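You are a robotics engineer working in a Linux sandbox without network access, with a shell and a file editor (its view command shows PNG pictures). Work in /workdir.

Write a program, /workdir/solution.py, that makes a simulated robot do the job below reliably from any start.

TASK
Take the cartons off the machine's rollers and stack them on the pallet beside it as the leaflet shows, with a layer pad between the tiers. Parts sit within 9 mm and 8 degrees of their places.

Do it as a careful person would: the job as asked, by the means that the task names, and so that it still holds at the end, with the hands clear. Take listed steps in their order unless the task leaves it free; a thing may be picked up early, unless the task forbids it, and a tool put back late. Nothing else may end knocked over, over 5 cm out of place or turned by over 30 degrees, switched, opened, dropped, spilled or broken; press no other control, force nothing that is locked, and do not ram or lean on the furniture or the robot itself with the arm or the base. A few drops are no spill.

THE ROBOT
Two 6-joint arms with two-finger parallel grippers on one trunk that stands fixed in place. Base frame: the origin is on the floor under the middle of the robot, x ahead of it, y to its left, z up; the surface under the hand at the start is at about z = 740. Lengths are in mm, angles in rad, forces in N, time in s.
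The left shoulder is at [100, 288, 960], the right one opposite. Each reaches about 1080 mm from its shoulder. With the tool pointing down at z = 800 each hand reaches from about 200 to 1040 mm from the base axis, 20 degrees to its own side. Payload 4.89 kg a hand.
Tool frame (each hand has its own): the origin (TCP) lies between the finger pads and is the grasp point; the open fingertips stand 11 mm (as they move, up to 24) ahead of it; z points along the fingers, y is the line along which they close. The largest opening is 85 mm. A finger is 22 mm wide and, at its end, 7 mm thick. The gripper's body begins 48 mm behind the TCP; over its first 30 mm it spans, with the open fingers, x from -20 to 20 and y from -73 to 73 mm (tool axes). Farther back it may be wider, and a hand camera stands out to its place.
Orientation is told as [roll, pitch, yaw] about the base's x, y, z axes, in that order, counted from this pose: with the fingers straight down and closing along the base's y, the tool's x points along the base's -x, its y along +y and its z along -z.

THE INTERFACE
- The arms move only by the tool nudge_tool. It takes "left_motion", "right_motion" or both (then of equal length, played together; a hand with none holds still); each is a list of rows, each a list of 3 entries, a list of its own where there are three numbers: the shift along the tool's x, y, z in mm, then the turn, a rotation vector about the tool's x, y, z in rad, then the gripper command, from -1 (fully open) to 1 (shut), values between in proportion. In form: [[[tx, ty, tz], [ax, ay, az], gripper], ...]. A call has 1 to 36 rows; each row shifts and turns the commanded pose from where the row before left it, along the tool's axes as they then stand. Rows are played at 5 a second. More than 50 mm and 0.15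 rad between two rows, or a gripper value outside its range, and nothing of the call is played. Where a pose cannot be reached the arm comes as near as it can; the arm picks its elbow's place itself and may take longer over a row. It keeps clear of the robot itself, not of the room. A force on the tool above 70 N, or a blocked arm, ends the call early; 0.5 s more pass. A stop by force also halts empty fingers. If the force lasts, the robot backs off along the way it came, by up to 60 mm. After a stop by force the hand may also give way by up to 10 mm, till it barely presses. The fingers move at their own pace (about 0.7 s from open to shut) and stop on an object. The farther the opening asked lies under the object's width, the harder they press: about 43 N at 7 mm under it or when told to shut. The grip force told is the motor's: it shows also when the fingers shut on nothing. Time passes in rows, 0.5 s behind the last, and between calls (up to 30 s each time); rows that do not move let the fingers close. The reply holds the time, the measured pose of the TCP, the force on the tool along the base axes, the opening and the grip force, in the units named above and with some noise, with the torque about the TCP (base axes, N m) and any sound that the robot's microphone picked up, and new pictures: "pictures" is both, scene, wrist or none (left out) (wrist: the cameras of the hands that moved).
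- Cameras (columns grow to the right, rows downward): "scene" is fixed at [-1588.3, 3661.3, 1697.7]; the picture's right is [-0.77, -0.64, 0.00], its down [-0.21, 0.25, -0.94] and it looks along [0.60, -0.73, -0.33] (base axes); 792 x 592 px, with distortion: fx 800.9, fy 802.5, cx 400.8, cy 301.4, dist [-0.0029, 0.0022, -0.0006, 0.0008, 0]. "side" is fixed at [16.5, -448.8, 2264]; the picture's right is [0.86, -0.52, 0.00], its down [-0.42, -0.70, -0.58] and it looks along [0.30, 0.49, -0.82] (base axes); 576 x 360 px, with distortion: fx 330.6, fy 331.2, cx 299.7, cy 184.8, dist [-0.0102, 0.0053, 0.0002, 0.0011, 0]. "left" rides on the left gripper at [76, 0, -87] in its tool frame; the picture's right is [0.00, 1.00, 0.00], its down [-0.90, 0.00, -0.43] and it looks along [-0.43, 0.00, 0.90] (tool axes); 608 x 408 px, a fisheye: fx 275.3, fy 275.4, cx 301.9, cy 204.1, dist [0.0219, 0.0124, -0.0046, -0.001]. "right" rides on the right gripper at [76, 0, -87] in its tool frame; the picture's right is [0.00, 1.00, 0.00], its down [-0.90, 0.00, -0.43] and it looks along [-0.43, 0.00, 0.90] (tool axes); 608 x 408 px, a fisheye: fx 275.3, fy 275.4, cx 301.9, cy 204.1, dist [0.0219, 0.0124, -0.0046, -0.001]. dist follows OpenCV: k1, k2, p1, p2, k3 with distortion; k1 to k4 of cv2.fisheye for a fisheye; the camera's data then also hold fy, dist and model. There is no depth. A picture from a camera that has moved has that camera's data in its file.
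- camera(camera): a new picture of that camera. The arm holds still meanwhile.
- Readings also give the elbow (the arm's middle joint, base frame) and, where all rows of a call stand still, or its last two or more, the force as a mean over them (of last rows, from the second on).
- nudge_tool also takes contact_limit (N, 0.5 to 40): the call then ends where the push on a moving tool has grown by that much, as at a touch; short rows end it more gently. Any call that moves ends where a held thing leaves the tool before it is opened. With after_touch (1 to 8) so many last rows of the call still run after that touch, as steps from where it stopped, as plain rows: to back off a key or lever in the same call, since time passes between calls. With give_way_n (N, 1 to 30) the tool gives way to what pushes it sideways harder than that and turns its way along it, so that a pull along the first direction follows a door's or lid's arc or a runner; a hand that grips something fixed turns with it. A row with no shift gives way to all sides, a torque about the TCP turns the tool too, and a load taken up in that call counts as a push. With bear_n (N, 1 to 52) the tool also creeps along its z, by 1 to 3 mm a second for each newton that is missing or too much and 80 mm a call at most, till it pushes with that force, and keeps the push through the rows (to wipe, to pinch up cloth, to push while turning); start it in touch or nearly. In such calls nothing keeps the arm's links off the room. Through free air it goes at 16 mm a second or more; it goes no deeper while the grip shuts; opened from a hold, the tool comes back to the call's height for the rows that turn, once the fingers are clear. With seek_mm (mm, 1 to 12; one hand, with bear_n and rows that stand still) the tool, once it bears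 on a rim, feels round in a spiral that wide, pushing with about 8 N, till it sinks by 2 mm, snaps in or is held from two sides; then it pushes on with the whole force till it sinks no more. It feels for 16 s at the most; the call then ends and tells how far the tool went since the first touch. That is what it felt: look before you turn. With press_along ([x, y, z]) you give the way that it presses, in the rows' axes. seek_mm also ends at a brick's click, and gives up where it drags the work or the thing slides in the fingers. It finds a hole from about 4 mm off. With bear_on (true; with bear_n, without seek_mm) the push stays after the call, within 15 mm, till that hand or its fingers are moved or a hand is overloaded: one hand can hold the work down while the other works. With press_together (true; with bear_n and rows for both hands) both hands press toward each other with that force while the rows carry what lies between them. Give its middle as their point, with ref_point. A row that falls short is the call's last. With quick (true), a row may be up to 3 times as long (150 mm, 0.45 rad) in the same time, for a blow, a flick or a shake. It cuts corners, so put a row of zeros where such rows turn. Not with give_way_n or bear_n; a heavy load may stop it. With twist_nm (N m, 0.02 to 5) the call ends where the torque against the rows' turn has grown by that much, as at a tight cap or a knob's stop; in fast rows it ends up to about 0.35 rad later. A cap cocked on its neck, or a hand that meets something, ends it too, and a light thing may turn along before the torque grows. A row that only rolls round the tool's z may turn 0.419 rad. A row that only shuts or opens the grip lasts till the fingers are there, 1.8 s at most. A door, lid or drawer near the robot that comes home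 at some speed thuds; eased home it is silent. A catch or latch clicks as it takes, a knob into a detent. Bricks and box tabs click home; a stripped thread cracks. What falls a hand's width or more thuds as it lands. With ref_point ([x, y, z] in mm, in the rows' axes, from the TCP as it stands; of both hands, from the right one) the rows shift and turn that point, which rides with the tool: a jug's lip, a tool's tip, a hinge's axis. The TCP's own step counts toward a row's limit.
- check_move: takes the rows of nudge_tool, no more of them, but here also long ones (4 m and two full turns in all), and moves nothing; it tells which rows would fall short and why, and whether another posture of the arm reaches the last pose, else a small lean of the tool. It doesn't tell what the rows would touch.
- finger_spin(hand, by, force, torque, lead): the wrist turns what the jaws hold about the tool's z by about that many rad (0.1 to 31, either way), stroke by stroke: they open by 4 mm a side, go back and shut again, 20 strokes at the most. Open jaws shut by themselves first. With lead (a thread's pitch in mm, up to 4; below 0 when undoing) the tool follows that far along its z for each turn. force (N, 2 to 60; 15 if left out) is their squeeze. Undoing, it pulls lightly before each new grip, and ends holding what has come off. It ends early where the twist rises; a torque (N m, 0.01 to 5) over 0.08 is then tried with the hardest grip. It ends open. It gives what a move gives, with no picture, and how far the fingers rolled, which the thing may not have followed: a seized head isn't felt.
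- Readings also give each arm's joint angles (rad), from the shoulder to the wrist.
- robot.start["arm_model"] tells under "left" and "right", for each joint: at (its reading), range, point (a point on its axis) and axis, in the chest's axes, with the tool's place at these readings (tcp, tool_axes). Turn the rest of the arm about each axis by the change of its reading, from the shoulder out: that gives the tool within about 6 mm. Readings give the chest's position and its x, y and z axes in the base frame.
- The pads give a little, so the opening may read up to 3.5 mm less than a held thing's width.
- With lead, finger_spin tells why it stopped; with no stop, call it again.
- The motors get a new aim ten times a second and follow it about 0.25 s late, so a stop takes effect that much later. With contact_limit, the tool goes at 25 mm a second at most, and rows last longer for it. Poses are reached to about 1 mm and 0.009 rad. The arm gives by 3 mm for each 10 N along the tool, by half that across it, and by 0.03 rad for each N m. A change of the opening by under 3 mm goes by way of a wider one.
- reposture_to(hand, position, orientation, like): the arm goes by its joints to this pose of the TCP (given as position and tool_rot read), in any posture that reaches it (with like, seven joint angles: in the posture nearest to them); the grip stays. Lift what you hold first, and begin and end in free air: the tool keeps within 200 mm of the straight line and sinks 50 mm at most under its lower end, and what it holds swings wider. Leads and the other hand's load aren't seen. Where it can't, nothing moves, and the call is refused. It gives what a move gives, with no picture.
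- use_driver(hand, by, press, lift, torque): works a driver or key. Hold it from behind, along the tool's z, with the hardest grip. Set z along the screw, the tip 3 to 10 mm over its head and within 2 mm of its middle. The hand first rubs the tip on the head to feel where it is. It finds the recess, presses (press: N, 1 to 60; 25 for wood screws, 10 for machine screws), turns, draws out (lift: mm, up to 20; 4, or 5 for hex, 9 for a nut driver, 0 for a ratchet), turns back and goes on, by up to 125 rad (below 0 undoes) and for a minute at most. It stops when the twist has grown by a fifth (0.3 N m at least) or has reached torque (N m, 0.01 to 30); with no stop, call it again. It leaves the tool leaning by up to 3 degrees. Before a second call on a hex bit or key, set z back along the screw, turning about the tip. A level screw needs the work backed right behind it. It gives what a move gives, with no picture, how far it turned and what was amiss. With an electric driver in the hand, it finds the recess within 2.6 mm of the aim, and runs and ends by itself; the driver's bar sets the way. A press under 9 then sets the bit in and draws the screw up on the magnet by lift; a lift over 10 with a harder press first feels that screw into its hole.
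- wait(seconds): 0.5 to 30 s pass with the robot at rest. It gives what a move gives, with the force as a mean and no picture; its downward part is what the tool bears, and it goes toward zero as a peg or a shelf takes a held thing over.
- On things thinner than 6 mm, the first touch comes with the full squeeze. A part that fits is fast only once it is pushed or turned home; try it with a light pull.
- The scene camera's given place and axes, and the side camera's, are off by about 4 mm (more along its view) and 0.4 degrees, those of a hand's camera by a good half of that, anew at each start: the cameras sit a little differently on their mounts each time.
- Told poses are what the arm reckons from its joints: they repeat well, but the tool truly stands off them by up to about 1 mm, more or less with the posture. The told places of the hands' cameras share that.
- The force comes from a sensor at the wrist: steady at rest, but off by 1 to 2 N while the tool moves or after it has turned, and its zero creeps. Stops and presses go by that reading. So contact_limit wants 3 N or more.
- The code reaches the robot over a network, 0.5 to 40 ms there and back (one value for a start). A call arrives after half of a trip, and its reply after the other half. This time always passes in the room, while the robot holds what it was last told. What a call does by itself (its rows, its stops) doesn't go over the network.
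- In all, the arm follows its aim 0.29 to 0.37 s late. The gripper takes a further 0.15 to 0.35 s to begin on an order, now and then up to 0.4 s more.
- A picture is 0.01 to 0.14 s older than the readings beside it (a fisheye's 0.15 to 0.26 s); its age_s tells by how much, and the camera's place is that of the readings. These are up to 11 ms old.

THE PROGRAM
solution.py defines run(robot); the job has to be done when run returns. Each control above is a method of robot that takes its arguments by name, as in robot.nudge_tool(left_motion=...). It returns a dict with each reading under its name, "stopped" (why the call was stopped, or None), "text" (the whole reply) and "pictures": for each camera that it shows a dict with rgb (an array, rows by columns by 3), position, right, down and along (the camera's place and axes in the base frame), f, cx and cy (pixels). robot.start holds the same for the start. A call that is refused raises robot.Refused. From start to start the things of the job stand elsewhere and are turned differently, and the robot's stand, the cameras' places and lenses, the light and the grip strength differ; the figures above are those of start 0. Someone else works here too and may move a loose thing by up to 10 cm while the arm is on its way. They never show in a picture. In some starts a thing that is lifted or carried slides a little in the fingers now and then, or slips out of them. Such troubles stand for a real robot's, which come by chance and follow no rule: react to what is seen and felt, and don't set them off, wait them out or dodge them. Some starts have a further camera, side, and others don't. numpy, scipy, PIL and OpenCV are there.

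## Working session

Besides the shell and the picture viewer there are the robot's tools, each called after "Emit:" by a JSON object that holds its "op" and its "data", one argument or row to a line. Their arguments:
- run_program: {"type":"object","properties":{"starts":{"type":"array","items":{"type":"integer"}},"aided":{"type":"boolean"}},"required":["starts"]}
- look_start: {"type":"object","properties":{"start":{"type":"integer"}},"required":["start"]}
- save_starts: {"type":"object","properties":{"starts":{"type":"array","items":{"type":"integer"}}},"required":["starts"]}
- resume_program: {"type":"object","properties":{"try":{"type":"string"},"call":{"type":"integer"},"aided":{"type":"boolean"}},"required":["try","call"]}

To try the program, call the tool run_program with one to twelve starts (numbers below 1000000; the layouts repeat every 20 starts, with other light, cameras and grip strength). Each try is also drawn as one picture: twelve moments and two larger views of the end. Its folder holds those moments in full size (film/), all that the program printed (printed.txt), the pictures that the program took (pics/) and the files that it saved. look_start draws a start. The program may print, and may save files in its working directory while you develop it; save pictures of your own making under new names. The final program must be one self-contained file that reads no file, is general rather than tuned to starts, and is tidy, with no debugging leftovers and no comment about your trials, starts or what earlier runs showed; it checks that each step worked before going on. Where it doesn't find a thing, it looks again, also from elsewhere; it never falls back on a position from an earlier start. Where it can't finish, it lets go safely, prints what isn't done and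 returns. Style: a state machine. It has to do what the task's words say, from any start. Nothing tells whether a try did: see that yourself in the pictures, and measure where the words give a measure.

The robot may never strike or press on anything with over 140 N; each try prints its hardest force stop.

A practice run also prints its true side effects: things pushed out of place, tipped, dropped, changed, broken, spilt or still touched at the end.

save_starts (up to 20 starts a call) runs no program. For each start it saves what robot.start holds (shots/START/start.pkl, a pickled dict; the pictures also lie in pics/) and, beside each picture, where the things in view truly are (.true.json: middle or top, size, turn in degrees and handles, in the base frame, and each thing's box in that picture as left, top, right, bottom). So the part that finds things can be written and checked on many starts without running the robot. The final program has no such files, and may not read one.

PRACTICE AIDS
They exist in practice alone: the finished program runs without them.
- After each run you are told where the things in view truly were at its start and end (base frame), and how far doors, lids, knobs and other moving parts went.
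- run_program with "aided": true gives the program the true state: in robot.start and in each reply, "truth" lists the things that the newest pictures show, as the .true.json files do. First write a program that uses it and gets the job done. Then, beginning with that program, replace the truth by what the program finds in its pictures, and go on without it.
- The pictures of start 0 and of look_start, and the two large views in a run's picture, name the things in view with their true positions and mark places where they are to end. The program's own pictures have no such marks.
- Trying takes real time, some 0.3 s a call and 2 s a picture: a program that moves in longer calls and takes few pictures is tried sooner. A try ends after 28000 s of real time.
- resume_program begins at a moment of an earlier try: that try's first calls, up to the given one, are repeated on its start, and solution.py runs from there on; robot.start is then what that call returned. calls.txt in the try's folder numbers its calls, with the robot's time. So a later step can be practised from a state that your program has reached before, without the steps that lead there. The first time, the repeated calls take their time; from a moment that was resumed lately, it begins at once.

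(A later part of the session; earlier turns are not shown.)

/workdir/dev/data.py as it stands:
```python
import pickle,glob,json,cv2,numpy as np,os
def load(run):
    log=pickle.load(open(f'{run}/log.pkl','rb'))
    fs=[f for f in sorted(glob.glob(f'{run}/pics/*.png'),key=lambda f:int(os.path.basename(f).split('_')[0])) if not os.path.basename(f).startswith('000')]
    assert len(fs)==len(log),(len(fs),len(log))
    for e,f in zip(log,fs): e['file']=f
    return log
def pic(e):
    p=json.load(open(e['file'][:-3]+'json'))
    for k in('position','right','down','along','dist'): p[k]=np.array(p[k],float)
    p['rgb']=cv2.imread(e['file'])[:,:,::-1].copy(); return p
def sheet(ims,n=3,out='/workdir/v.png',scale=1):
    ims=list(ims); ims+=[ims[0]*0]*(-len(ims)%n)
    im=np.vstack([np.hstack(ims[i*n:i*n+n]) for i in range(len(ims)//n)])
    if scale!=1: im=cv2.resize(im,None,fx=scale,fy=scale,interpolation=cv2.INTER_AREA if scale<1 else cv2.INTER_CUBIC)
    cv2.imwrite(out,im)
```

```bash
cd /workdir && cat src/f_plan.py
```

```text
# ---------------------------------------------------------------- planning a grasp

HOVER = 80.0
KNOB_GRASP = 28.0       # from the middle of a pad's plate up to the TCP


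def carton_grasps(part):
    """Tool poses that pinch the carton, with the width between the fingers and a cost for each."""
    half, axes = part.shape.half, part.frame[:3, :3]
    tools, widths, costs = [], [], []
    for across, other in ((1, 2), (2, 1)):
        for closing in np.outer((-1, 1), axes[:, across]):
            if abs(closing[2]) > 0.8:
                continue
            down = closing * closing[2] - UP
            down /= np.linalg.norm(down)
            steepest = np.eye(4)
            steepest[:3, :3] = np.transpose([np.cross(closing, down), closing, down])
            square = wrap(np.arctan2(axes[:, 0] @ steepest[:3, 0], axes[:, 0] @ down), np.pi / 2)
            leans = np.unique(np.round(np.r_[np.arange(-0.9, 0.91, 0.15), square, square / 2], 2))
            lean, offset, back = grid(leans, (0, -10, 10, -20, 20, -38, 38), (10, 15, 21, 27)).T
            some = steepest @ pose(turn=np.outer(lean, (0, 1, 0)))
            some[:, :3, 3] = place(part.frame) + np.outer(offset, axes[:, 0]) - back[:, None] * some[:, :3, 2]
            pinch = np.abs(place(inverse(part.frame) @ some @ pose((0, 0, 10))))
            good = (pinch[:, 0] < half[0] - 10) & (pinch[:, other] < half[other] - 7)
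            hanging = np.linalg.norm((place(some @ pose((0, 0, 8))) - place(part.frame))[:, :2], axis=1)
            tools.append(some[good])
            widths.append(np.full(good.sum(), 2 * half[across]))
            costs.append((np.abs(offset) / 50 + hanging / 60 + (back - 10) / 30)[good])
    return np.concatenate(tools), np.concatenate(widths), np.concatenate(costs)


def pad_grasps(part):
    yaw = np.arange(8) * np.pi / 4
    tools = part.frame @ level(0, 0, KNOB_GRASP, yaw) @ FINGERS_DOWN
    return tools, np.full(8, 2 * KNOB_RADIUS), 0.3 * (np.arange(8) % 2)


class Plan:
    """How one arm takes a part (pick, opened so wide) and where it puts it (target)."""

    def __init__(self, arm, part, pick, width, opening, target):
        self.arm, self.part, self.width = arm, part, width
        self.pick, self.opening, self.target = pick, opening, target
        self.hold = inverse(pick) @ part.frame

    @property
    def put(self):
        return self.target @ inverse(self.hold)


class Planner:
    """Finds grasps and places for one part and one arm that are within reach and clear of everything else."""

    def __init__(self, world, arm, part):
        self.world, self.arm, self.part = world, arm, part
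        self.blocks = world.blocks(part)
        self.hands = {}

    def reachable(self, tools):
        return posture(self.arm.side, tools)[0] & posture(self.arm.side, backed_off(tools, HOVER))[0]

    def opening_at(self, tool, frame, width, gaps):
        """The widest of these gaps beside the part with which the hand gets in and out, as an opening."""
        if clearance(posture(self.arm.side, tool)[1], self.blocks) < 58:
            return None
        for gap in gaps:
            opening = min(width + 2 * gap, OPEN)
            if opening not in self.hands:
                self.hands[opening] = hand_points(opening)
            points = apply(backed_off(tool, np.array([0, 15, 40])), self.hands[opening]).reshape(-1, 3)
            if (clearance(points, self.blocks) > min(2.5, gap / 2)
                    and clearance(points, [block.moved(frame) for block in self.part.shape.blocks]) > 1):
                return opening
        return None

    def pick_opening(self, tool, width):
        return self.opening_at(tool, self.part.frame, width, (15, 8) if self.part.shape is PAD else (9, 6, 4, 2.5))

    def put_opening(self, tool, target, width):
        return self.opening_at(tool, target, width, (12, 6) if self.part.shape is PAD else (7, 4.5, 2.5))

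    def free(self, targets, room):
        """Which targets leave that much room round the part."""
        half = self.part.shape.half
        rim = apply(targets, self.part.shape.blocks[0].skin(12))
        rim[..., 2] = np.maximum(rim[..., 2], rim[..., 2].min(-1, keepdims=True) + min(half[2], 10))
        beside = [block for block in self.blocks if block.skin(1e4)[:, 2].max() > rim[..., 2].min()]
        return clearance(rim, beside) > room

    def with_twins(self, targets, costs):
        twins = level(0, 0, 0, np.arange(0, 2 * np.pi - 0.1, self.part.shape.symmetry))
        return (targets[:, None] @ twins).reshape(-1, 4, 4), np.repeat(costs, len(twins))

    def slots(self, free):
        """The place in the stack that the part is already near, or else the next one, eased round its neighbours."""
        slot = min(free, key=self.part.error)
        if self.part.error(slot) > 30:
            slot = free[0]
        shifts = grid((0, -1.5, 1.5, -3, 3), (0, -1.5, 1.5, -3, 3), (0,))
        shifts = shifts[np.argsort(np.linalg.norm(shifts, axis=1))][:21]
        targets = shifted(slot, shifts)
        fitting = np.r_[np.flatnonzero(self.free(targets, 2.5)), np.flatnonzero(self.free(targets, 0.8))][:1]
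        return self.with_twins(targets[fitting], np.zeros(len(fitting)))

    def spare_places(self, on_end=False):
        """Free places off the pallet for putting the part down for a while."""
        shape = self.part.shape
        table = np.r_[grid(np.arange(-160, 121, 40), (610, 640), (TABLE_Z,)),
                      grid(np.arange(-140, 101, 40), np.arange(-460, -180, 45), (TABLE_Z,))]
        rollers = grid(np.arange(-135, 101, 33), np.arange(225, 470, 30), (ROLLERS_Z,))
        spots = table if on_end or shape is PAD else np.r_[rollers, table]
        yaws = np.arange(4) * np.pi / 4 if on_end else np.array([0, np.pi / 2])
        x, y, z = np.repeat(spots, len(yaws), 0).T
        targets = self.world.origin @ level(x, y, z + shape.half[0 if on_end else 2], np.tile(yaws, len(spots)))
        targets = np.concatenate([some[self.free(some, 26)] for some in (targets[z == TABLE_Z], targets[z > TABLE_Z])
                                  if len(some)])
        if on_end:
            ends = pose(turn=np.outer((1, -1), (0, np.pi / 2, 0)))
            targets = np.concatenate([turn @ end for turn in (targets, targets @ level(0, 0, 0, np.pi)) for end in ends])
            return targets, distance(targets, self.part.frame) / 300
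        return self.with_twins(targets, distance(targets, self.part.frame) / 300)

    def cheapest(self, targets, holds, costs, most_lean):
        """Pairs of a target and a hold, by their indices, that the arm reaches: the cheapest first."""
        puts = targets[0][:, None] @ inverse(holds)
        t, h = np.nonzero(lean_of(puts) < most_lean)
        puts = puts[t, h]
        costs = costs[h] + targets[1][t] + lean_of(puts) + 0.15 * np.abs(yaw_of(puts) + 0.3 * self.arm.side)
        order = np.argsort(costs)[:60000]
        order = order[self.reachable(puts[order])] if len(order) else order
        return zip(t[order], h[order], puts[order])

    def plan(self, targets, most_lean):
        """The best way to take the part to one of the targets (poses and costs), or None."""
        part = self.part
        picks, widths, costs = (pad_grasps if part.shape is PAD else carton_grasps)(part)
        good = self.reachable(picks) & (lean_of(picks) < 1.15)
        picks, widths, costs = picks[good], widths[good], costs[good]
        costs = costs + lean_of(picks) + 0.15 * np.abs(yaw_of(picks))
        openings, tested, refused = {}, 0, 0
        for t, h, put in self.cheapest(targets, inverse(picks) @ part.frame, costs, most_lean):
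            if h not in openings:
                openings[h] = self.pick_opening(picks[h], widths[h])
            if openings[h] is None:
                continue
            tested += 1
            if self.put_opening(put, targets[0][t], widths[h]):
                if self.arm.reaches([backed_off(picks[h], HOVER), picks[h], backed_off(put, HOVER), put]):
                    return Plan(self.arm, part, picks[h], widths[h], openings[h], targets[0][t])
                refused += 1
            if tested > 1500 or refused > 12:
                break
        return None

    def retarget(self, hold, width, targets, most_lean):
        """The best of the targets for the part as it now sits in the fingers, or None."""
        for t, _, put in itertools.islice(self.cheapest(targets, hold[None], np.zeros(1), most_lean), 400):
            if self.put_opening(put, targets[0][t], width):
                return targets[0][t]
        return None
```

```bash
cd /workdir && cat src/g_job.py
```

```text
# ---------------------------------------------------------------- the job


class State(enum.Enum):
    FIND_PALLET = enum.auto()
    SURVEY = enum.auto()
    CHOOSE = enum.auto()
    APPROACH = enum.auto()
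    GRASP = enum.auto()
    CARRY = enum.auto()
    SET_DOWN = enum.auto()
    RELEASE = enum.auto()
    INSPECT = enum.auto()
    CHECK_LAYER = enum.auto()
    SEARCH = enum.auto()
    RECOVER = enum.auto()
    FINISH = enum.auto()
    DONE = enum.auto()


# How often the states that may repeat are allowed to run.
LIMITS = {State.CHOOSE: 90, State.APPROACH: 140, State.CARRY: 110, State.SEARCH: 30, State.RECOVER: 20}


class Job:
    """The state machine. Each state is the method of its name, and returns the next state."""

    def __init__(self, robot):
        self.robot = robot
        self.left, self.right = Arm(robot, 'left'), Arm(robot, 'right')
        self.arm = self.left
        self.world = self.plan = self.pallet = self.trouble = None
        self.checked = None
        self.retries = 0

    def run(self):
        state, visits = State.FIND_PALLET, collections.Counter()
        while state is not State.DONE:
            visits[state] += 1
            if visits[state] > LIMITS.get(state, np.inf):
                state = self.give_up('it took too many attempts')
            try:
                state = getattr(self, state.name.lower())()
            except Dropped:
                print(f'The {self.plan.part.shape.name} slipped out of the fingers.')
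                self.arm.holding, self.plan.part.lost = False, True
                self.plan.part.frame = self.arm.tool @ self.plan.hold
                state = State.RECOVER
            except (Blocked, self.robot.Refused) as reason:
                print(f'The {self.arm.name} arm stopped: {reason}')
                state = State.DONE if state is State.FINISH else State.RECOVER

    def give_up(self, reason):
        self.trouble = reason
        return State.FINISH

    # ---- ways of getting about

    def travel(self, tool):
        """Take the empty hand to a pose, over everything that stands in the way."""
        unknown = any(part.lost for part in self.world.parts) or len(self.world.parts) < 14
        points = hand_points(OPEN)
        relief = Relief(self.world.blocks(), 14)
        goal = stance(tool)
        floor = 975 if unknown else 0
        way = route(self.arm.tool, [goal], points, relief, 25)
        way = [shifted(step, max(floor - step[2, 3], 0) * UP) for step in way]
        self.arm.move(way if unknown else way + [tool])

    def park(self):
        self.arm.aim_fingers(OPEN)
        home = tool_pose([430, 560 * self.arm.side, 1090, 0, 0, 0])
        if distance(self.arm.tool, home) > 10:
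            self.arm.move([shifted(self.arm.tool, max(1050 - self.arm.tool[2, 3], 0) * UP), *tool_pose(
                np.linspace(stance(self.arm.tool) * (1, 1, 0, 1, 1, 1) + (0, 0, max(self.arm.tool[2, 3], 1050), 0, 0, 0),
                            stance(home), 5)[1:])])

    def use(self, arm):
        if arm is not self.arm:
            self.park()
            self.arm = arm

    def look_at(self, target, range_, yaw, lean=0.0):
        self.arm.aim_fingers(OPEN)
        self.travel(viewpoint(self.arm, target, range_, yaw, lean))
        return self.arm.look()

    def look_round(self, target, range_=210):
        """Pictures of a spot from four sides."""
        return [self.look_at(target, range_, yaw, lean) for yaw, lean in ((1.5, 0.3), (0, 0.3), (0, -0.4), (-1.5, 0.3))]

    # ---- finding things

    def find_pallet(self):
        views = [View(self.robot.start['pictures'][arm.name], arm.tool, arm.opening, arm.mount)
                 for arm in (self.left, self.right)]
        self.use(self.right)
        pallet = find_pallet(views)
        for x, y in ((560, -80), (720, -80), (450, 100)):
            if pallet is None:
                self.arm.move([tool_pose([x, y, 1100, 0, 0, 0])])
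                pallet = find_pallet([self.arm.look()])
        if pallet is None:
            return self.give_up('the pallet was not found')
        self.world, self.pallet = World(pallet), pallet
        return State.SURVEY

    def calibrate_camera(self):
        top = self.world.at(0, 0, PALLET_Z)
        views = [self.look_at(top, range_, yaw) for range_, yaw in ((340, 0), (270, 1.5), (270, -1.5), (270, 0))]
        self.arm.mount, self.pallet = calibrate(views, self.pallet)

    def survey(self):
        """Calibrate both cameras on the pallet, and find the pads and the cartons."""
        self.use(self.right)
        self.calibrate_camera()
        pad_views = [self.look_at(self.world.at(x, -330, TABLE_Z), 340, 0) for x in (-110, 90)]
        self.use(self.left)
        self.calibrate_camera()
        world = self.world = World(self.pallet)
        world.survey(PAD, pad_views, world.at(-20, -330, 0), (180, 170), 2)
        views = []
        for spots in (((-120, 270), (60, 270), (60, 410), (-120, 410)), ((-30, 230), (-30, 450), (-30, 340))):
            missing = 12 - sum(part.shape is not PAD for part in world.parts)
            if missing:
                views += [self.look_at(world.at(x, y, 840), 230, 0) for x, y in spots]
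                world.survey(BROWN, views, world.at(-20, 340, 0), (160, 165), missing)
        if not any(part.shape is not PAD for part in world.parts):
            return self.give_up('no cartons were found')
        world.sort_cartons(views)
        for shape, middle in ((BROWN, (-20, 340)), (WHITE, (-20, 340)), (PAD, (-20, -330))):
            needed = sum(len(slots) for kind, slots in world.layers if kind is shape)
            for _ in range(needed - sum(part.shape is shape for part in world.parts)):
                world.parts.append(Part(shape, pose(world.at(*middle, ROLLERS_Z))))
                world.parts[-1].lost = True
        return State.CHOOSE

    def verify(self, views, centre, radius):
        """Follow the loose parts round the centre; those that are not where they were count as lost."""
        for part in sorted(self.world.others(), key=lambda part: -part.frame[2, 3]):
            if np.linalg.norm((place(part.frame) - centre)[:2]) < radius and not self.world.covered(part):
                part.lost = self.world.follow(part, views) is False

    def search(self):
        """Look for a lost part: round where it was last known, then all over the table."""
        world = self.world
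        first = next(part for part in world.parts if part.lost)
        self.use(self.right if first.shape is PAD else self.left)
        last = world.local(first.frame)
        sweep = sorted([(x, y) for x in (-110, 80) for y in (-420, -210, 0, 210, 400, 590)],
                       key=lambda spot: np.hypot(*(spot - last[:2])))
        for x, y in [last[:2]] + sweep:
            centre = world.at(x, y, 0)
            centre[2] = Relief(world.blocks(), 40).rise(pose(centre), np.zeros((1, 3))).clip(TABLE_Z, 860) + 10
            views = self.look_round(centre)
            self.verify(views, centre, 200)
            while self.find_lost(views, centre):
                pass
            if not first.lost:
                self.checked = None
                return State.CHOOSE
        return self.give_up(f'a {first.shape.name} was not found')

    def find_lost(self, views, centre):
        """Find one of the lost parts in these views."""
        world, finds = self.world, []
        for shape in {part.shape for part in world.parts if part.lost}:
            found = world.search(shape, views, centre, (135, 135))
            if found and (shape is PAD or self.arm is self.right or
                          (world.fit(shape, views).warmth(found[1]) < world.white_below) == (shape is WHITE)):
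                finds.append((*found, shape))
        if not finds:
            return False
        _, frame, shape = max(finds, key=lambda find: find[0])
        part = min((part for part in world.parts if part.lost and part.shape is shape),
                   key=lambda part: distance(part.frame, frame))
        part.frame, part.lost = frame, False
        return True

    # ---- deciding

    def choose(self):
        """Decide which part to move next, and where to."""
        world = self.world
        if any(part.lost for part in world.parts):
            return State.SEARCH
        shape, free, settled = world.progress()
        layer_done = shape is None or len(free) == (1 if shape is PAD else 4)
        if layer_done and settled and self.checked != len(settled):
            self.checked = len(settled)
            return State.CHECK_LAYER
        if shape is None:
            return State.FINISH
        loose = [part for part in world.parts if part not in settled]
        strays = sorted((part for part in loose if world.over_pallet(part) or not part.flat()),
                        key=lambda part: -part.frame[2, 3])
        supply = sorted((part for part in loose if part.shape is shape),
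                        key=lambda part: abs(world.local(part.frame)[1]) + 0.2 * part.frame[0, 3])
        self.plan, self.retries = None, 0
        for part in strays:
            self.plan = self.plan or self.plan_for(part, free if part.shape is shape else [], True)
        if not any(world.over_pallet(part) for part in strays):
            for aside in (False, True):
                for part in supply:
                    self.plan = self.plan or self.plan_for(part, free, aside)
        return State.APPROACH if self.plan else self.give_up(f'no {shape.name} can be taken and laid')

    def plan_for(self, part, slots, aside):
        """A plan that takes the part to a slot or, if it may be put aside, that sets it upright or on end."""
        y = part.frame[1, 3]
        arms = [self.right, self.left] if part.shape is PAD else [self.left, self.right]
        planners = [Planner(self.world, arm, part) for arm in arms if y * arm.side > -380]
        for planner in planners:
            plan = slots and planner.plan(planner.slots(slots), 0.55)
            if aside:
                plan = plan or planner.plan(planner.spare_places(), 0.95)
                if part.shape is not PAD and tilt_of(part.frame) > 0.7 and abs(part.frame[2, 0]) < 0.95:
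                    plan = plan or planner.plan(planner.spare_places(on_end=True), 0.95)
            if plan:
                return plan
        return None

    # ---- moving one part

    def approach(self):
        """Hover over the part, look at it closely, and correct the grasp."""
        plan, part = self.plan, self.plan.part
        self.use(plan.arm)
        self.arm.aim_fingers(plan.opening)
        self.travel(backed_off(plan.pick, HOVER))
        before = part.frame
        view = self.arm.look()
        if self.world.follow(part, [view]) is False:
            part.lost = True
            return State.CHOOSE
        if part.error(before) > 4:
            return State.CHOOSE
        plan.pick = part.frame @ inverse(plan.hold)
        return State.GRASP

    def grasp(self):
        arm, plan = self.arm, self.plan
        arm.move([backed_off(plan.pick, 48)])
        if arm.move([plan.pick], touch=6) and distance(arm.tool, plan.pick) > 2.5:
            print(f'The fingers touched something on the way to the {plan.part.shape.name}.')
            return self.abandon_grasp()
        arm.set_fingers(0)
        if abs(arm.opening - plan.width) > 4.5:
            print(f'The fingers did not close on the {plan.part.shape.name}.')
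            return self.abandon_grasp()
        arm.holding = True
        change = self.measure_hold()
        if change is None or change > 6:
            print(f'The {plan.part.shape.name} does not sit in the fingers as planned.')
            return self.abandon_grasp()
        return State.CARRY

    def abandon_grasp(self):
        arm = self.arm
        arm.holding, self.plan.part.lost = False, True
        arm.set_fingers(max(self.plan.opening, arm.opening + 6))
        arm.move([backed_off(arm.tool, HOVER)])
        return State.CHOOSE

    def measure_hold(self):
        """See how the part sits in the fingers. Tells how far that has changed, or None if it can't be seen."""
        plan, part = self.plan, self.plan.part
        view = self.arm.look()
        spread = np.repeat([(2, 0, 2, 0, 0.04, 0), (7, 0, 6, 0, 0.2, 0), (22, 0, 14, 0, 0.7, 0)], (100, 400, 2000), 0)
        free = (1, 0.2, 1, 0.1, 1, 0.1)
        if part.shape is PAD:
            spread, free = spread * (0.3, 0, 0.4, 0, 0.7, 0) + (0, 0, 0, 0, 0, 0.1), (1, 0.2, 1, 0.1, 0.7, 0.7)
        steps = RNG.normal(0, spread)
        pinch = view.tool @ pose((0, 0, 10))
        guesses = pinch @ pose(steps[:, :3], steps[:, 3:]) @ inverse(pinch) @ view.tool @ plan.hold
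        fit = self.world.fit(part.shape, [view], part, held=True)
        frame = fit.best(guesses, free, 6, 2, axes=view.tool[:3, :3])[0][0]
        if fit.clarity(frame)[0] < SEEN:
            return None
        hold = inverse(view.tool) @ frame
        change = mismatch(hold, plan.hold, part.shape.symmetry, 55)
        plan.hold, part.frame = hold, frame
        return change

    def legs(self):
        """The legs of the way to the target, each a list of stances of the tool."""
        plan, world = self.plan, self.world
        here, put = stance(self.arm.tool), stance(plan.put)
        start, end = world.local(self.arm.tool @ plan.hold), world.local(plan.target)
        if np.abs(end[:2]).max() > 100 or plan.part.shape is PAD:
            return [[put]]
        over = put + np.r_[2.5 * np.sign(end[:2]), 0, 0, 0, 0]
        if start[1] < 150:
            return [[over]]
        # The carton crosses the gap to the pallet end first, so that it could not fall into it.
        yaws = put[5] + wrap(yaw_of(world.origin) + np.pi / 2 - yaw_of(plan.target), np.pi) + np.pi * np.arange(-1, 2)
        yaw = min(yaws, key=lambda yaw: abs(yaw - here[5]) + abs(yaw - put[5]) + 0.2 * abs(yaw + 1))
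        offset = level(0, 0, 0, yaw - put[5])[:2, :2] @ (place(plan.put) - place(plan.target))[:2]
        lane = end[0] + 8 * np.sign(end[0])
        edge, inside = (np.r_[world.at(lane, y, 0)[:2] + offset, put[2:5], yaw] for y in (215, max(end[1], 25)))
        edge[2] = ROLLERS_Z
        return [[edge], [inside, over]]

    def carry(self):
        """Carry the part to its target, low over the ground, and check after each leg that it hasn't slid."""
        arm, plan = self.arm, self.plan
        planner = Planner(self.world, arm, plan.part)
        if not self.fit_target(planner):
            return State.SET_DOWN
        relief = Relief(planner.blocks, 8)
        for leg in self.legs():
            points = np.r_[hand_points(plan.width), apply(plan.hold, plan.part.shape.hull)]
            arm.move(route(arm.tool, leg, points, relief, 18), step=33)
            change = self.measure_hold()
            if change is None or change > 3:
                print(f'The {plan.part.shape.name} has slid in the fingers.')
                self.retries += 1
                if self.retries < 6:
                    return State.CARRY
        return State.SET_DOWN

    def fit_target(self, planner):
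        """Keep the target if the part, as it is held, can be set down there; else choose a spare place."""
        plan = self.plan
        target = planner.retarget(plan.hold, plan.width, (plan.target[None], np.zeros(1)), 0.97)
        if target is None:
            target = planner.retarget(plan.hold, plan.width, planner.spare_places(), 0.97)
        if target is None and plan.part.shape is not PAD:
            target = planner.retarget(plan.hold, plan.width, planner.spare_places(on_end=True), 0.97)
        if target is None:
            frame = self.arm.tool @ plan.hold
            target = Relief(planner.blocks).rest(frame[None], plan.part.shape.hull)[0]
        plan.target = target
        return True

    def set_down(self):
        arm, plan = self.arm, self.plan
        put = plan.put
        above = shifted(put, (place(arm.tool) - place(put)).clip(-3, 3) * (1, 1, 0))
        way = [shifted(above, height * UP) for height in (arm.tool[2, 3] - put[2, 3], 9)]
        touched = arm.move(way + [shifted(put, 5 * UP), shifted(put, -9 * UP)], touch=5)
        early = arm.tool[2, 3] - put[2, 3]
        if touched and early > 3:
            print(f'The {plan.part.shape.name} touched {early:.0f} mm early.')
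            self.retries += 2
            if self.retries < 6:
                arm.move([shifted(arm.tool, 15 * UP)], step=15)
                self.measure_hold()
                return State.CARRY
        return State.RELEASE

    def release(self):
        arm, plan, part = self.arm, self.plan, self.plan.part
        part.frame = arm.tool @ plan.hold
        if mismatch(part.frame, plan.target, part.shape.symmetry, 55) < 8:
            part.frame = plan.target
        opening = Planner(self.world, arm, part).put_opening(arm.tool, part.frame, plan.width)
        arm.holding = False
        arm.set_fingers(opening or plan.width + 6)
        arm.move([backed_off(arm.tool, 45), backed_off(arm.tool, HOVER + 10)], step=25)
        part.layings += self.world.over_pallet(part)
        return State.INSPECT

    def inspect(self):
        """See where the part has come to lie, and whether its neighbours are still in their places."""
        part = self.plan.part
        self.verify([self.arm.look()], place(part.frame), 125)
        part.lost = part.lost or not part.flat()
        return State.CHOOSE

    def check_layer(self):
        top = max(part.frame[2, 3] + part.shape.half[2] for part in self.world.progress()[2])
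        centre = self.world.at(0, 0, top)
        self.verify([self.look_at(centre, 220, 0)], centre, 125)
        return State.CHOOSE

    # ---- trouble and the end

    def recover(self):
        """After a drop or a stop: get the hand clear, then go on from what is seen."""
        arm = self.arm
        if self.world is None:
            return self.give_up('the arm was stopped')
        arm.move([shifted(arm.tool, (25 if arm.holding else 70) * UP)], step=25)
        if arm.holding:
            self.measure_hold()
            return State.CARRY
        return State.CHOOSE if self.world.parts else State.SURVEY

    def finish(self):
        arm = self.arm
        if arm.holding:
            arm.holding = False
            arm.move([shifted(arm.tool, -200 * UP)], touch=5)
            arm.set_fingers(self.plan.width + 10)
            arm.move([backed_off(arm.tool, HOVER)], step=25)
        self.park()
        if self.trouble:
            done = len(self.world.progress()[2]) if self.world else 0
            print(f'Not done, because {self.trouble}: only {done} of the 12 cartons and 2 pads are in their places.')
        else:
            print('The stack is built.')
        return State.DONE


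def run(robot):
    Job(robot).run()
```

```bash
cd /workdir && cat dev/lib.py dev/wrap.py dev/build.py dev/bench_hold.py
```

```text
import sys,glob,time; sys.path.insert(0,'/workdir/dev')
for f in sorted(glob.glob('/workdir/src/[a-z]_*.py')): exec(compile(open(f).read(),f,'exec'))
from data import load,pic,sheet
def toolof(e):
    T=pose(e['p']); T[:3,:3]=e['R']; return T
def viewof(e,mount=np.eye(4)): return View(pic(e),toolof(e),e['open'],mount)
def shapeof(t): return {'small brown carton':BROWN,'small white carton':WHITE,'layer pad':PAD,'small pallet':PALLET}[t['name']]
def poseof(t):
    s=shapeof(t); c=list(t['centre'])
    if s is PAD: c[2]=t['foot_top_z'][0]+1.5
    return level(*c,np.radians(t['yaw']+(90 if s is PALLET else 0)))
def draw(v,items,k=2,mask=True):
    im=v.rgb[:,:,::-1].astype(np.uint8).copy()
    if mask: im[~cv2.resize(v.clear.astype(np.uint8),(608,408),interpolation=0).astype(bool),0]=140
    im=cv2.resize(im,None,fx=k,fy=k,interpolation=cv2.INTER_CUBIC)
    for it in items:
        s,T=it[:2]; ev=Evidence(v,s,*it[2:3]); loc=ev.local(T[None]); cl,w=ev.lines(loc,0.8)
        px=v.pixels(apply(loc[0],s.line_points.reshape(-1,3))).reshape(-1,4,2)
        for p,c,ww in zip(px,cl[0],w[0]):
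            if ww>0: cv2.polylines(im,[((p+.5)*k*16-8).astype(np.int32)],False,(0,255,0) if c>.45 else (0,255,255) if c>.25 else (0,0,255),1,cv2.LINE_AA,4)
    return im
SH={s.name:s for s in (BROWN,WHITE,PAD)}
def V(L,i):
    v=viewof(L[i],L[i]['mount']); v.index=i; return v
def worldof(e):
    W=World(e['pallet']); W.white_below=e['white']
    for n,f,l in e['parts']:
        W.parts.append(Part(SH[n],f)); W.parts[-1].lost=l
    return W
def near(e,shape,p):
    return min([t for t in e['truth'] if t['name']!='leaflet' and shapeof(t) is shape],key=lambda t:np.linalg.norm(np.array(t['centre'])-p))
np.set_printoptions(precision=1,suppress=True,linewidth=170)


# ======================= DEV WRAPPER =======================
import pickle, time, builtins, traceback
DEV = dict(log=[], t=0.0, truth=None, job=None, state='', n=0, t0=time.process_time())
np.set_printoptions(precision=1, suppress=True, linewidth=170)
def note(*a): builtins.print('%6.1f' % DEV['t'], *a, file=open('out.txt', 'a'))
def print(*a): builtins.print('%6.1f' % DEV['t'], *a); note('>>', *a)
def tshape(t): return {'small brown carton': BROWN, 'small white carton': WHITE, 'layer pad': PAD}.get(t['name'])
def tcentre(t):
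    c = np.array(t['centre'], float)
    if tshape(t) is PAD and t['tilt'] < 3: c[2] = t['foot_top_z'][0] + 1.5
    return c
def terr(shape, frame):
    ts = [t for t in DEV['truth'] or [] if tshape(t) is shape]
    if not ts: return ''
    t = min(ts, key=lambda t: np.linalg.norm(tcentre(t) - place(frame)))
    return 'err %s yaw %.1f tilt %.0f/%.0f' % (place(frame) - tcentre(t), np.degrees(wrap(yaw_of(frame) - np.radians(t['yaw']), shape.symmetry)), np.degrees(tilt_of(frame)), t['tilt'])
def desc(part):
    return '%s %s yaw %.0f tilt %.0f' % (part.shape.name[:5], DEV['job'].world.local(part.frame), np.degrees(yaw_of(part.frame)), np.degrees(tilt_of(part.frame)))
class Spy:
    def __init__(s, r): s.r = r; s.start = r.start; s.Refused = r.Refused
    def __getattr__(s, k):
        def f(**kw):
            r = getattr(s.r, k)(**kw); DEV['n'] += 1
            if 't' in r: DEV['t'] = r['t']
            if k == 'camera': DEV['truth'] = r.get('truth')
            if r.get('stopped') and 'as was asked' not in r['stopped']: note('STOPPED', r['stopped'])
            if k == 'check_move' and 'fall short' in r['text']: note('CHECK', r['text'][:200].replace('\n', ' '))
            for l in r.get('text', '').split('\n'):
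                if 'heard' in l: note('SOUND', l[:100])
            return r
        return f
def patch(cls, name):
    def deco(f):
        old = getattr(cls, name); setattr(cls, name, lambda s, *a, **k: f(old, s, *a, **k))
    return deco
@patch(Arm, 'look')
def _(old, s):
    v = old(s); j = DEV['job']; v.index = len(DEV['log'])
    DEV['log'].append(dict(tag=DEV['state'], hand=s.name, p=place(s.tool), R=s.tool[:3, :3], open=s.opening, truth=DEV['truth'], t=DEV['t'], call=DEV['n'], mount=s.mount,
        pallet=j.pallet, white=j.world and j.world.white_below, parts=[(p.shape.name, p.frame, p.lost) for p in j.world.parts] if j.world else [],
        held=(j.world.parts.index(j.plan.part), j.plan.hold) if s.holding else None))
    return v
@patch(World, 'follow')
def _(old, s, part, views):
    b = part.frame; r = old(s, part, views)
    if r is not None: note('  follow', [v.index for v in views], r, desc(part), 'moved %.1f' % part.error(b), 'cl %.2f/%.0f' % s.fit(part.shape, views, part).clarity(part.frame), terr(part.shape, part.frame))
    return r
@patch(World, 'search')
def _(old, s, shape, views, *a):
    r = old(s, shape, views, *a)
    note('  search', [v.index for v in views], shape.name, r and ('%.1f' % r[0], desc(Part(shape, r[1])), 'cl %.2f/%.0f' % s.fit(shape, views).clarity(r[1]), terr(shape, r[1])))
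    return r
@patch(Job, 'measure_hold')
def _(old, s):
    r = old(s); p = s.plan
    note('  hold', len(DEV['log']) - 1, r and round(r, 1), place(p.hold), 'pitch %.1f' % np.degrees(np.arcsin(p.hold[2, 0])), terr(p.part.shape, p.part.frame))
    return r
for st in State:
    if st is State.DONE: continue
    @patch(Job, st.name.lower())
    def _(old, s, st=st):
        DEV['state'] = st.name; note(st.name, 'call', DEV['n'], 'cpu %.0f' % (time.process_time() - DEV['t0']))
        if 'HOOK' in globals():
            r = HOOK(s, st)
            if r: return r
        r = old(s)
        if st is State.SURVEY: note('  mounts', *[(place(a.mount), 1000 * turn_between(np.eye(4), a.mount)) for a in (s.left, s.right)], 'pallet', place(s.pallet), '%.2f' % np.degrees(yaw_of(s.pallet)))
        if r is State.APPROACH:
            p = s.plan; note('  plan', p.arm.name, desc(p.part), 'hold', place(p.hold), 'open', p.opening, 'lean %.2f %.2f yaw %.2f %.2f' % (lean_of(p.pick), lean_of(p.put), yaw_of(p.pick), yaw_of(p.put)), '->', desc(Part(p.part.shape, p.target)))
        if st is State.SET_DOWN: note('  dz %.1f' % (s.arm.tool[2, 3] - s.plan.put[2, 3]))
        if r is State.DONE or st is State.SEARCH: pickle.dump(DEV['log'], open('log.pkl', 'wb'))
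        return r
def run(robot):
    DEV['job'] = Job(Spy(robot))
    try: DEV['job'].run()
    except Exception: note(traceback.format_exc()); raise
    finally: pickle.dump(DEV['log'], open('log.pkl', 'wb'))
import glob,sys
s=''.join(open(f).read() for f in sorted(glob.glob('/workdir/src/[a-z]_*.py')))
for x in sys.argv[1:]: s+=open(f'/workdir/dev/{x}.py').read()
open('/workdir/solution.py','w').write(s); compile(s,'s','exec'); print(s.count('\n'),'lines')
exec(open('/workdir/dev/lib.py').read())
for r in sys.argv[1:]:
    L=load(r); E=[]; last=None; t0=time.time()
    for i,e in enumerate(L):
        if not e['held']: continue
        W=worldof(e); part=W.parts[e['held'][0]]; v=V(L,i); t=near(e,part.shape,e['p']); T=poseof(t)
        if e['tag']=='GRASP': last=inverse(v.tool)@T; last=last@level(0,0,0,0); last[1,3]=0
        f=W.follow_in_hand(part,v,last)
        if f is None: print(i,'NONE'); continue
        d=v.tool[:3,:3].T@(place(f)-place(T)); tl=np.degrees(tilt_of(f)); cl=W.fit(part.shape,[v],part).clarity(f)
        E.append(np.r_[d,tl-t['tilt'],cl[0],part.shape is PAD])
        if np.abs(d).max()>2.5 or abs(tl-t['tilt'])>1.8: print(' ',i,e['tag'],part.shape.name,d,'tilt %.1f/%d'%(tl,t['tilt']),'cl %.2f/%.0f'%cl)
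    E=np.array(E)
    for k in (0,1):
        A=E[E[:,5]==k]
        if len(A): print(r,'pad' if k else 'carton',len(A),'mean',A[:,:4].mean(0),'std',A[:,:4].std(0),'mincl %.2f'%A[:,4].min(),'%.2fs'%((time.time()-t0)/len(E)))
```

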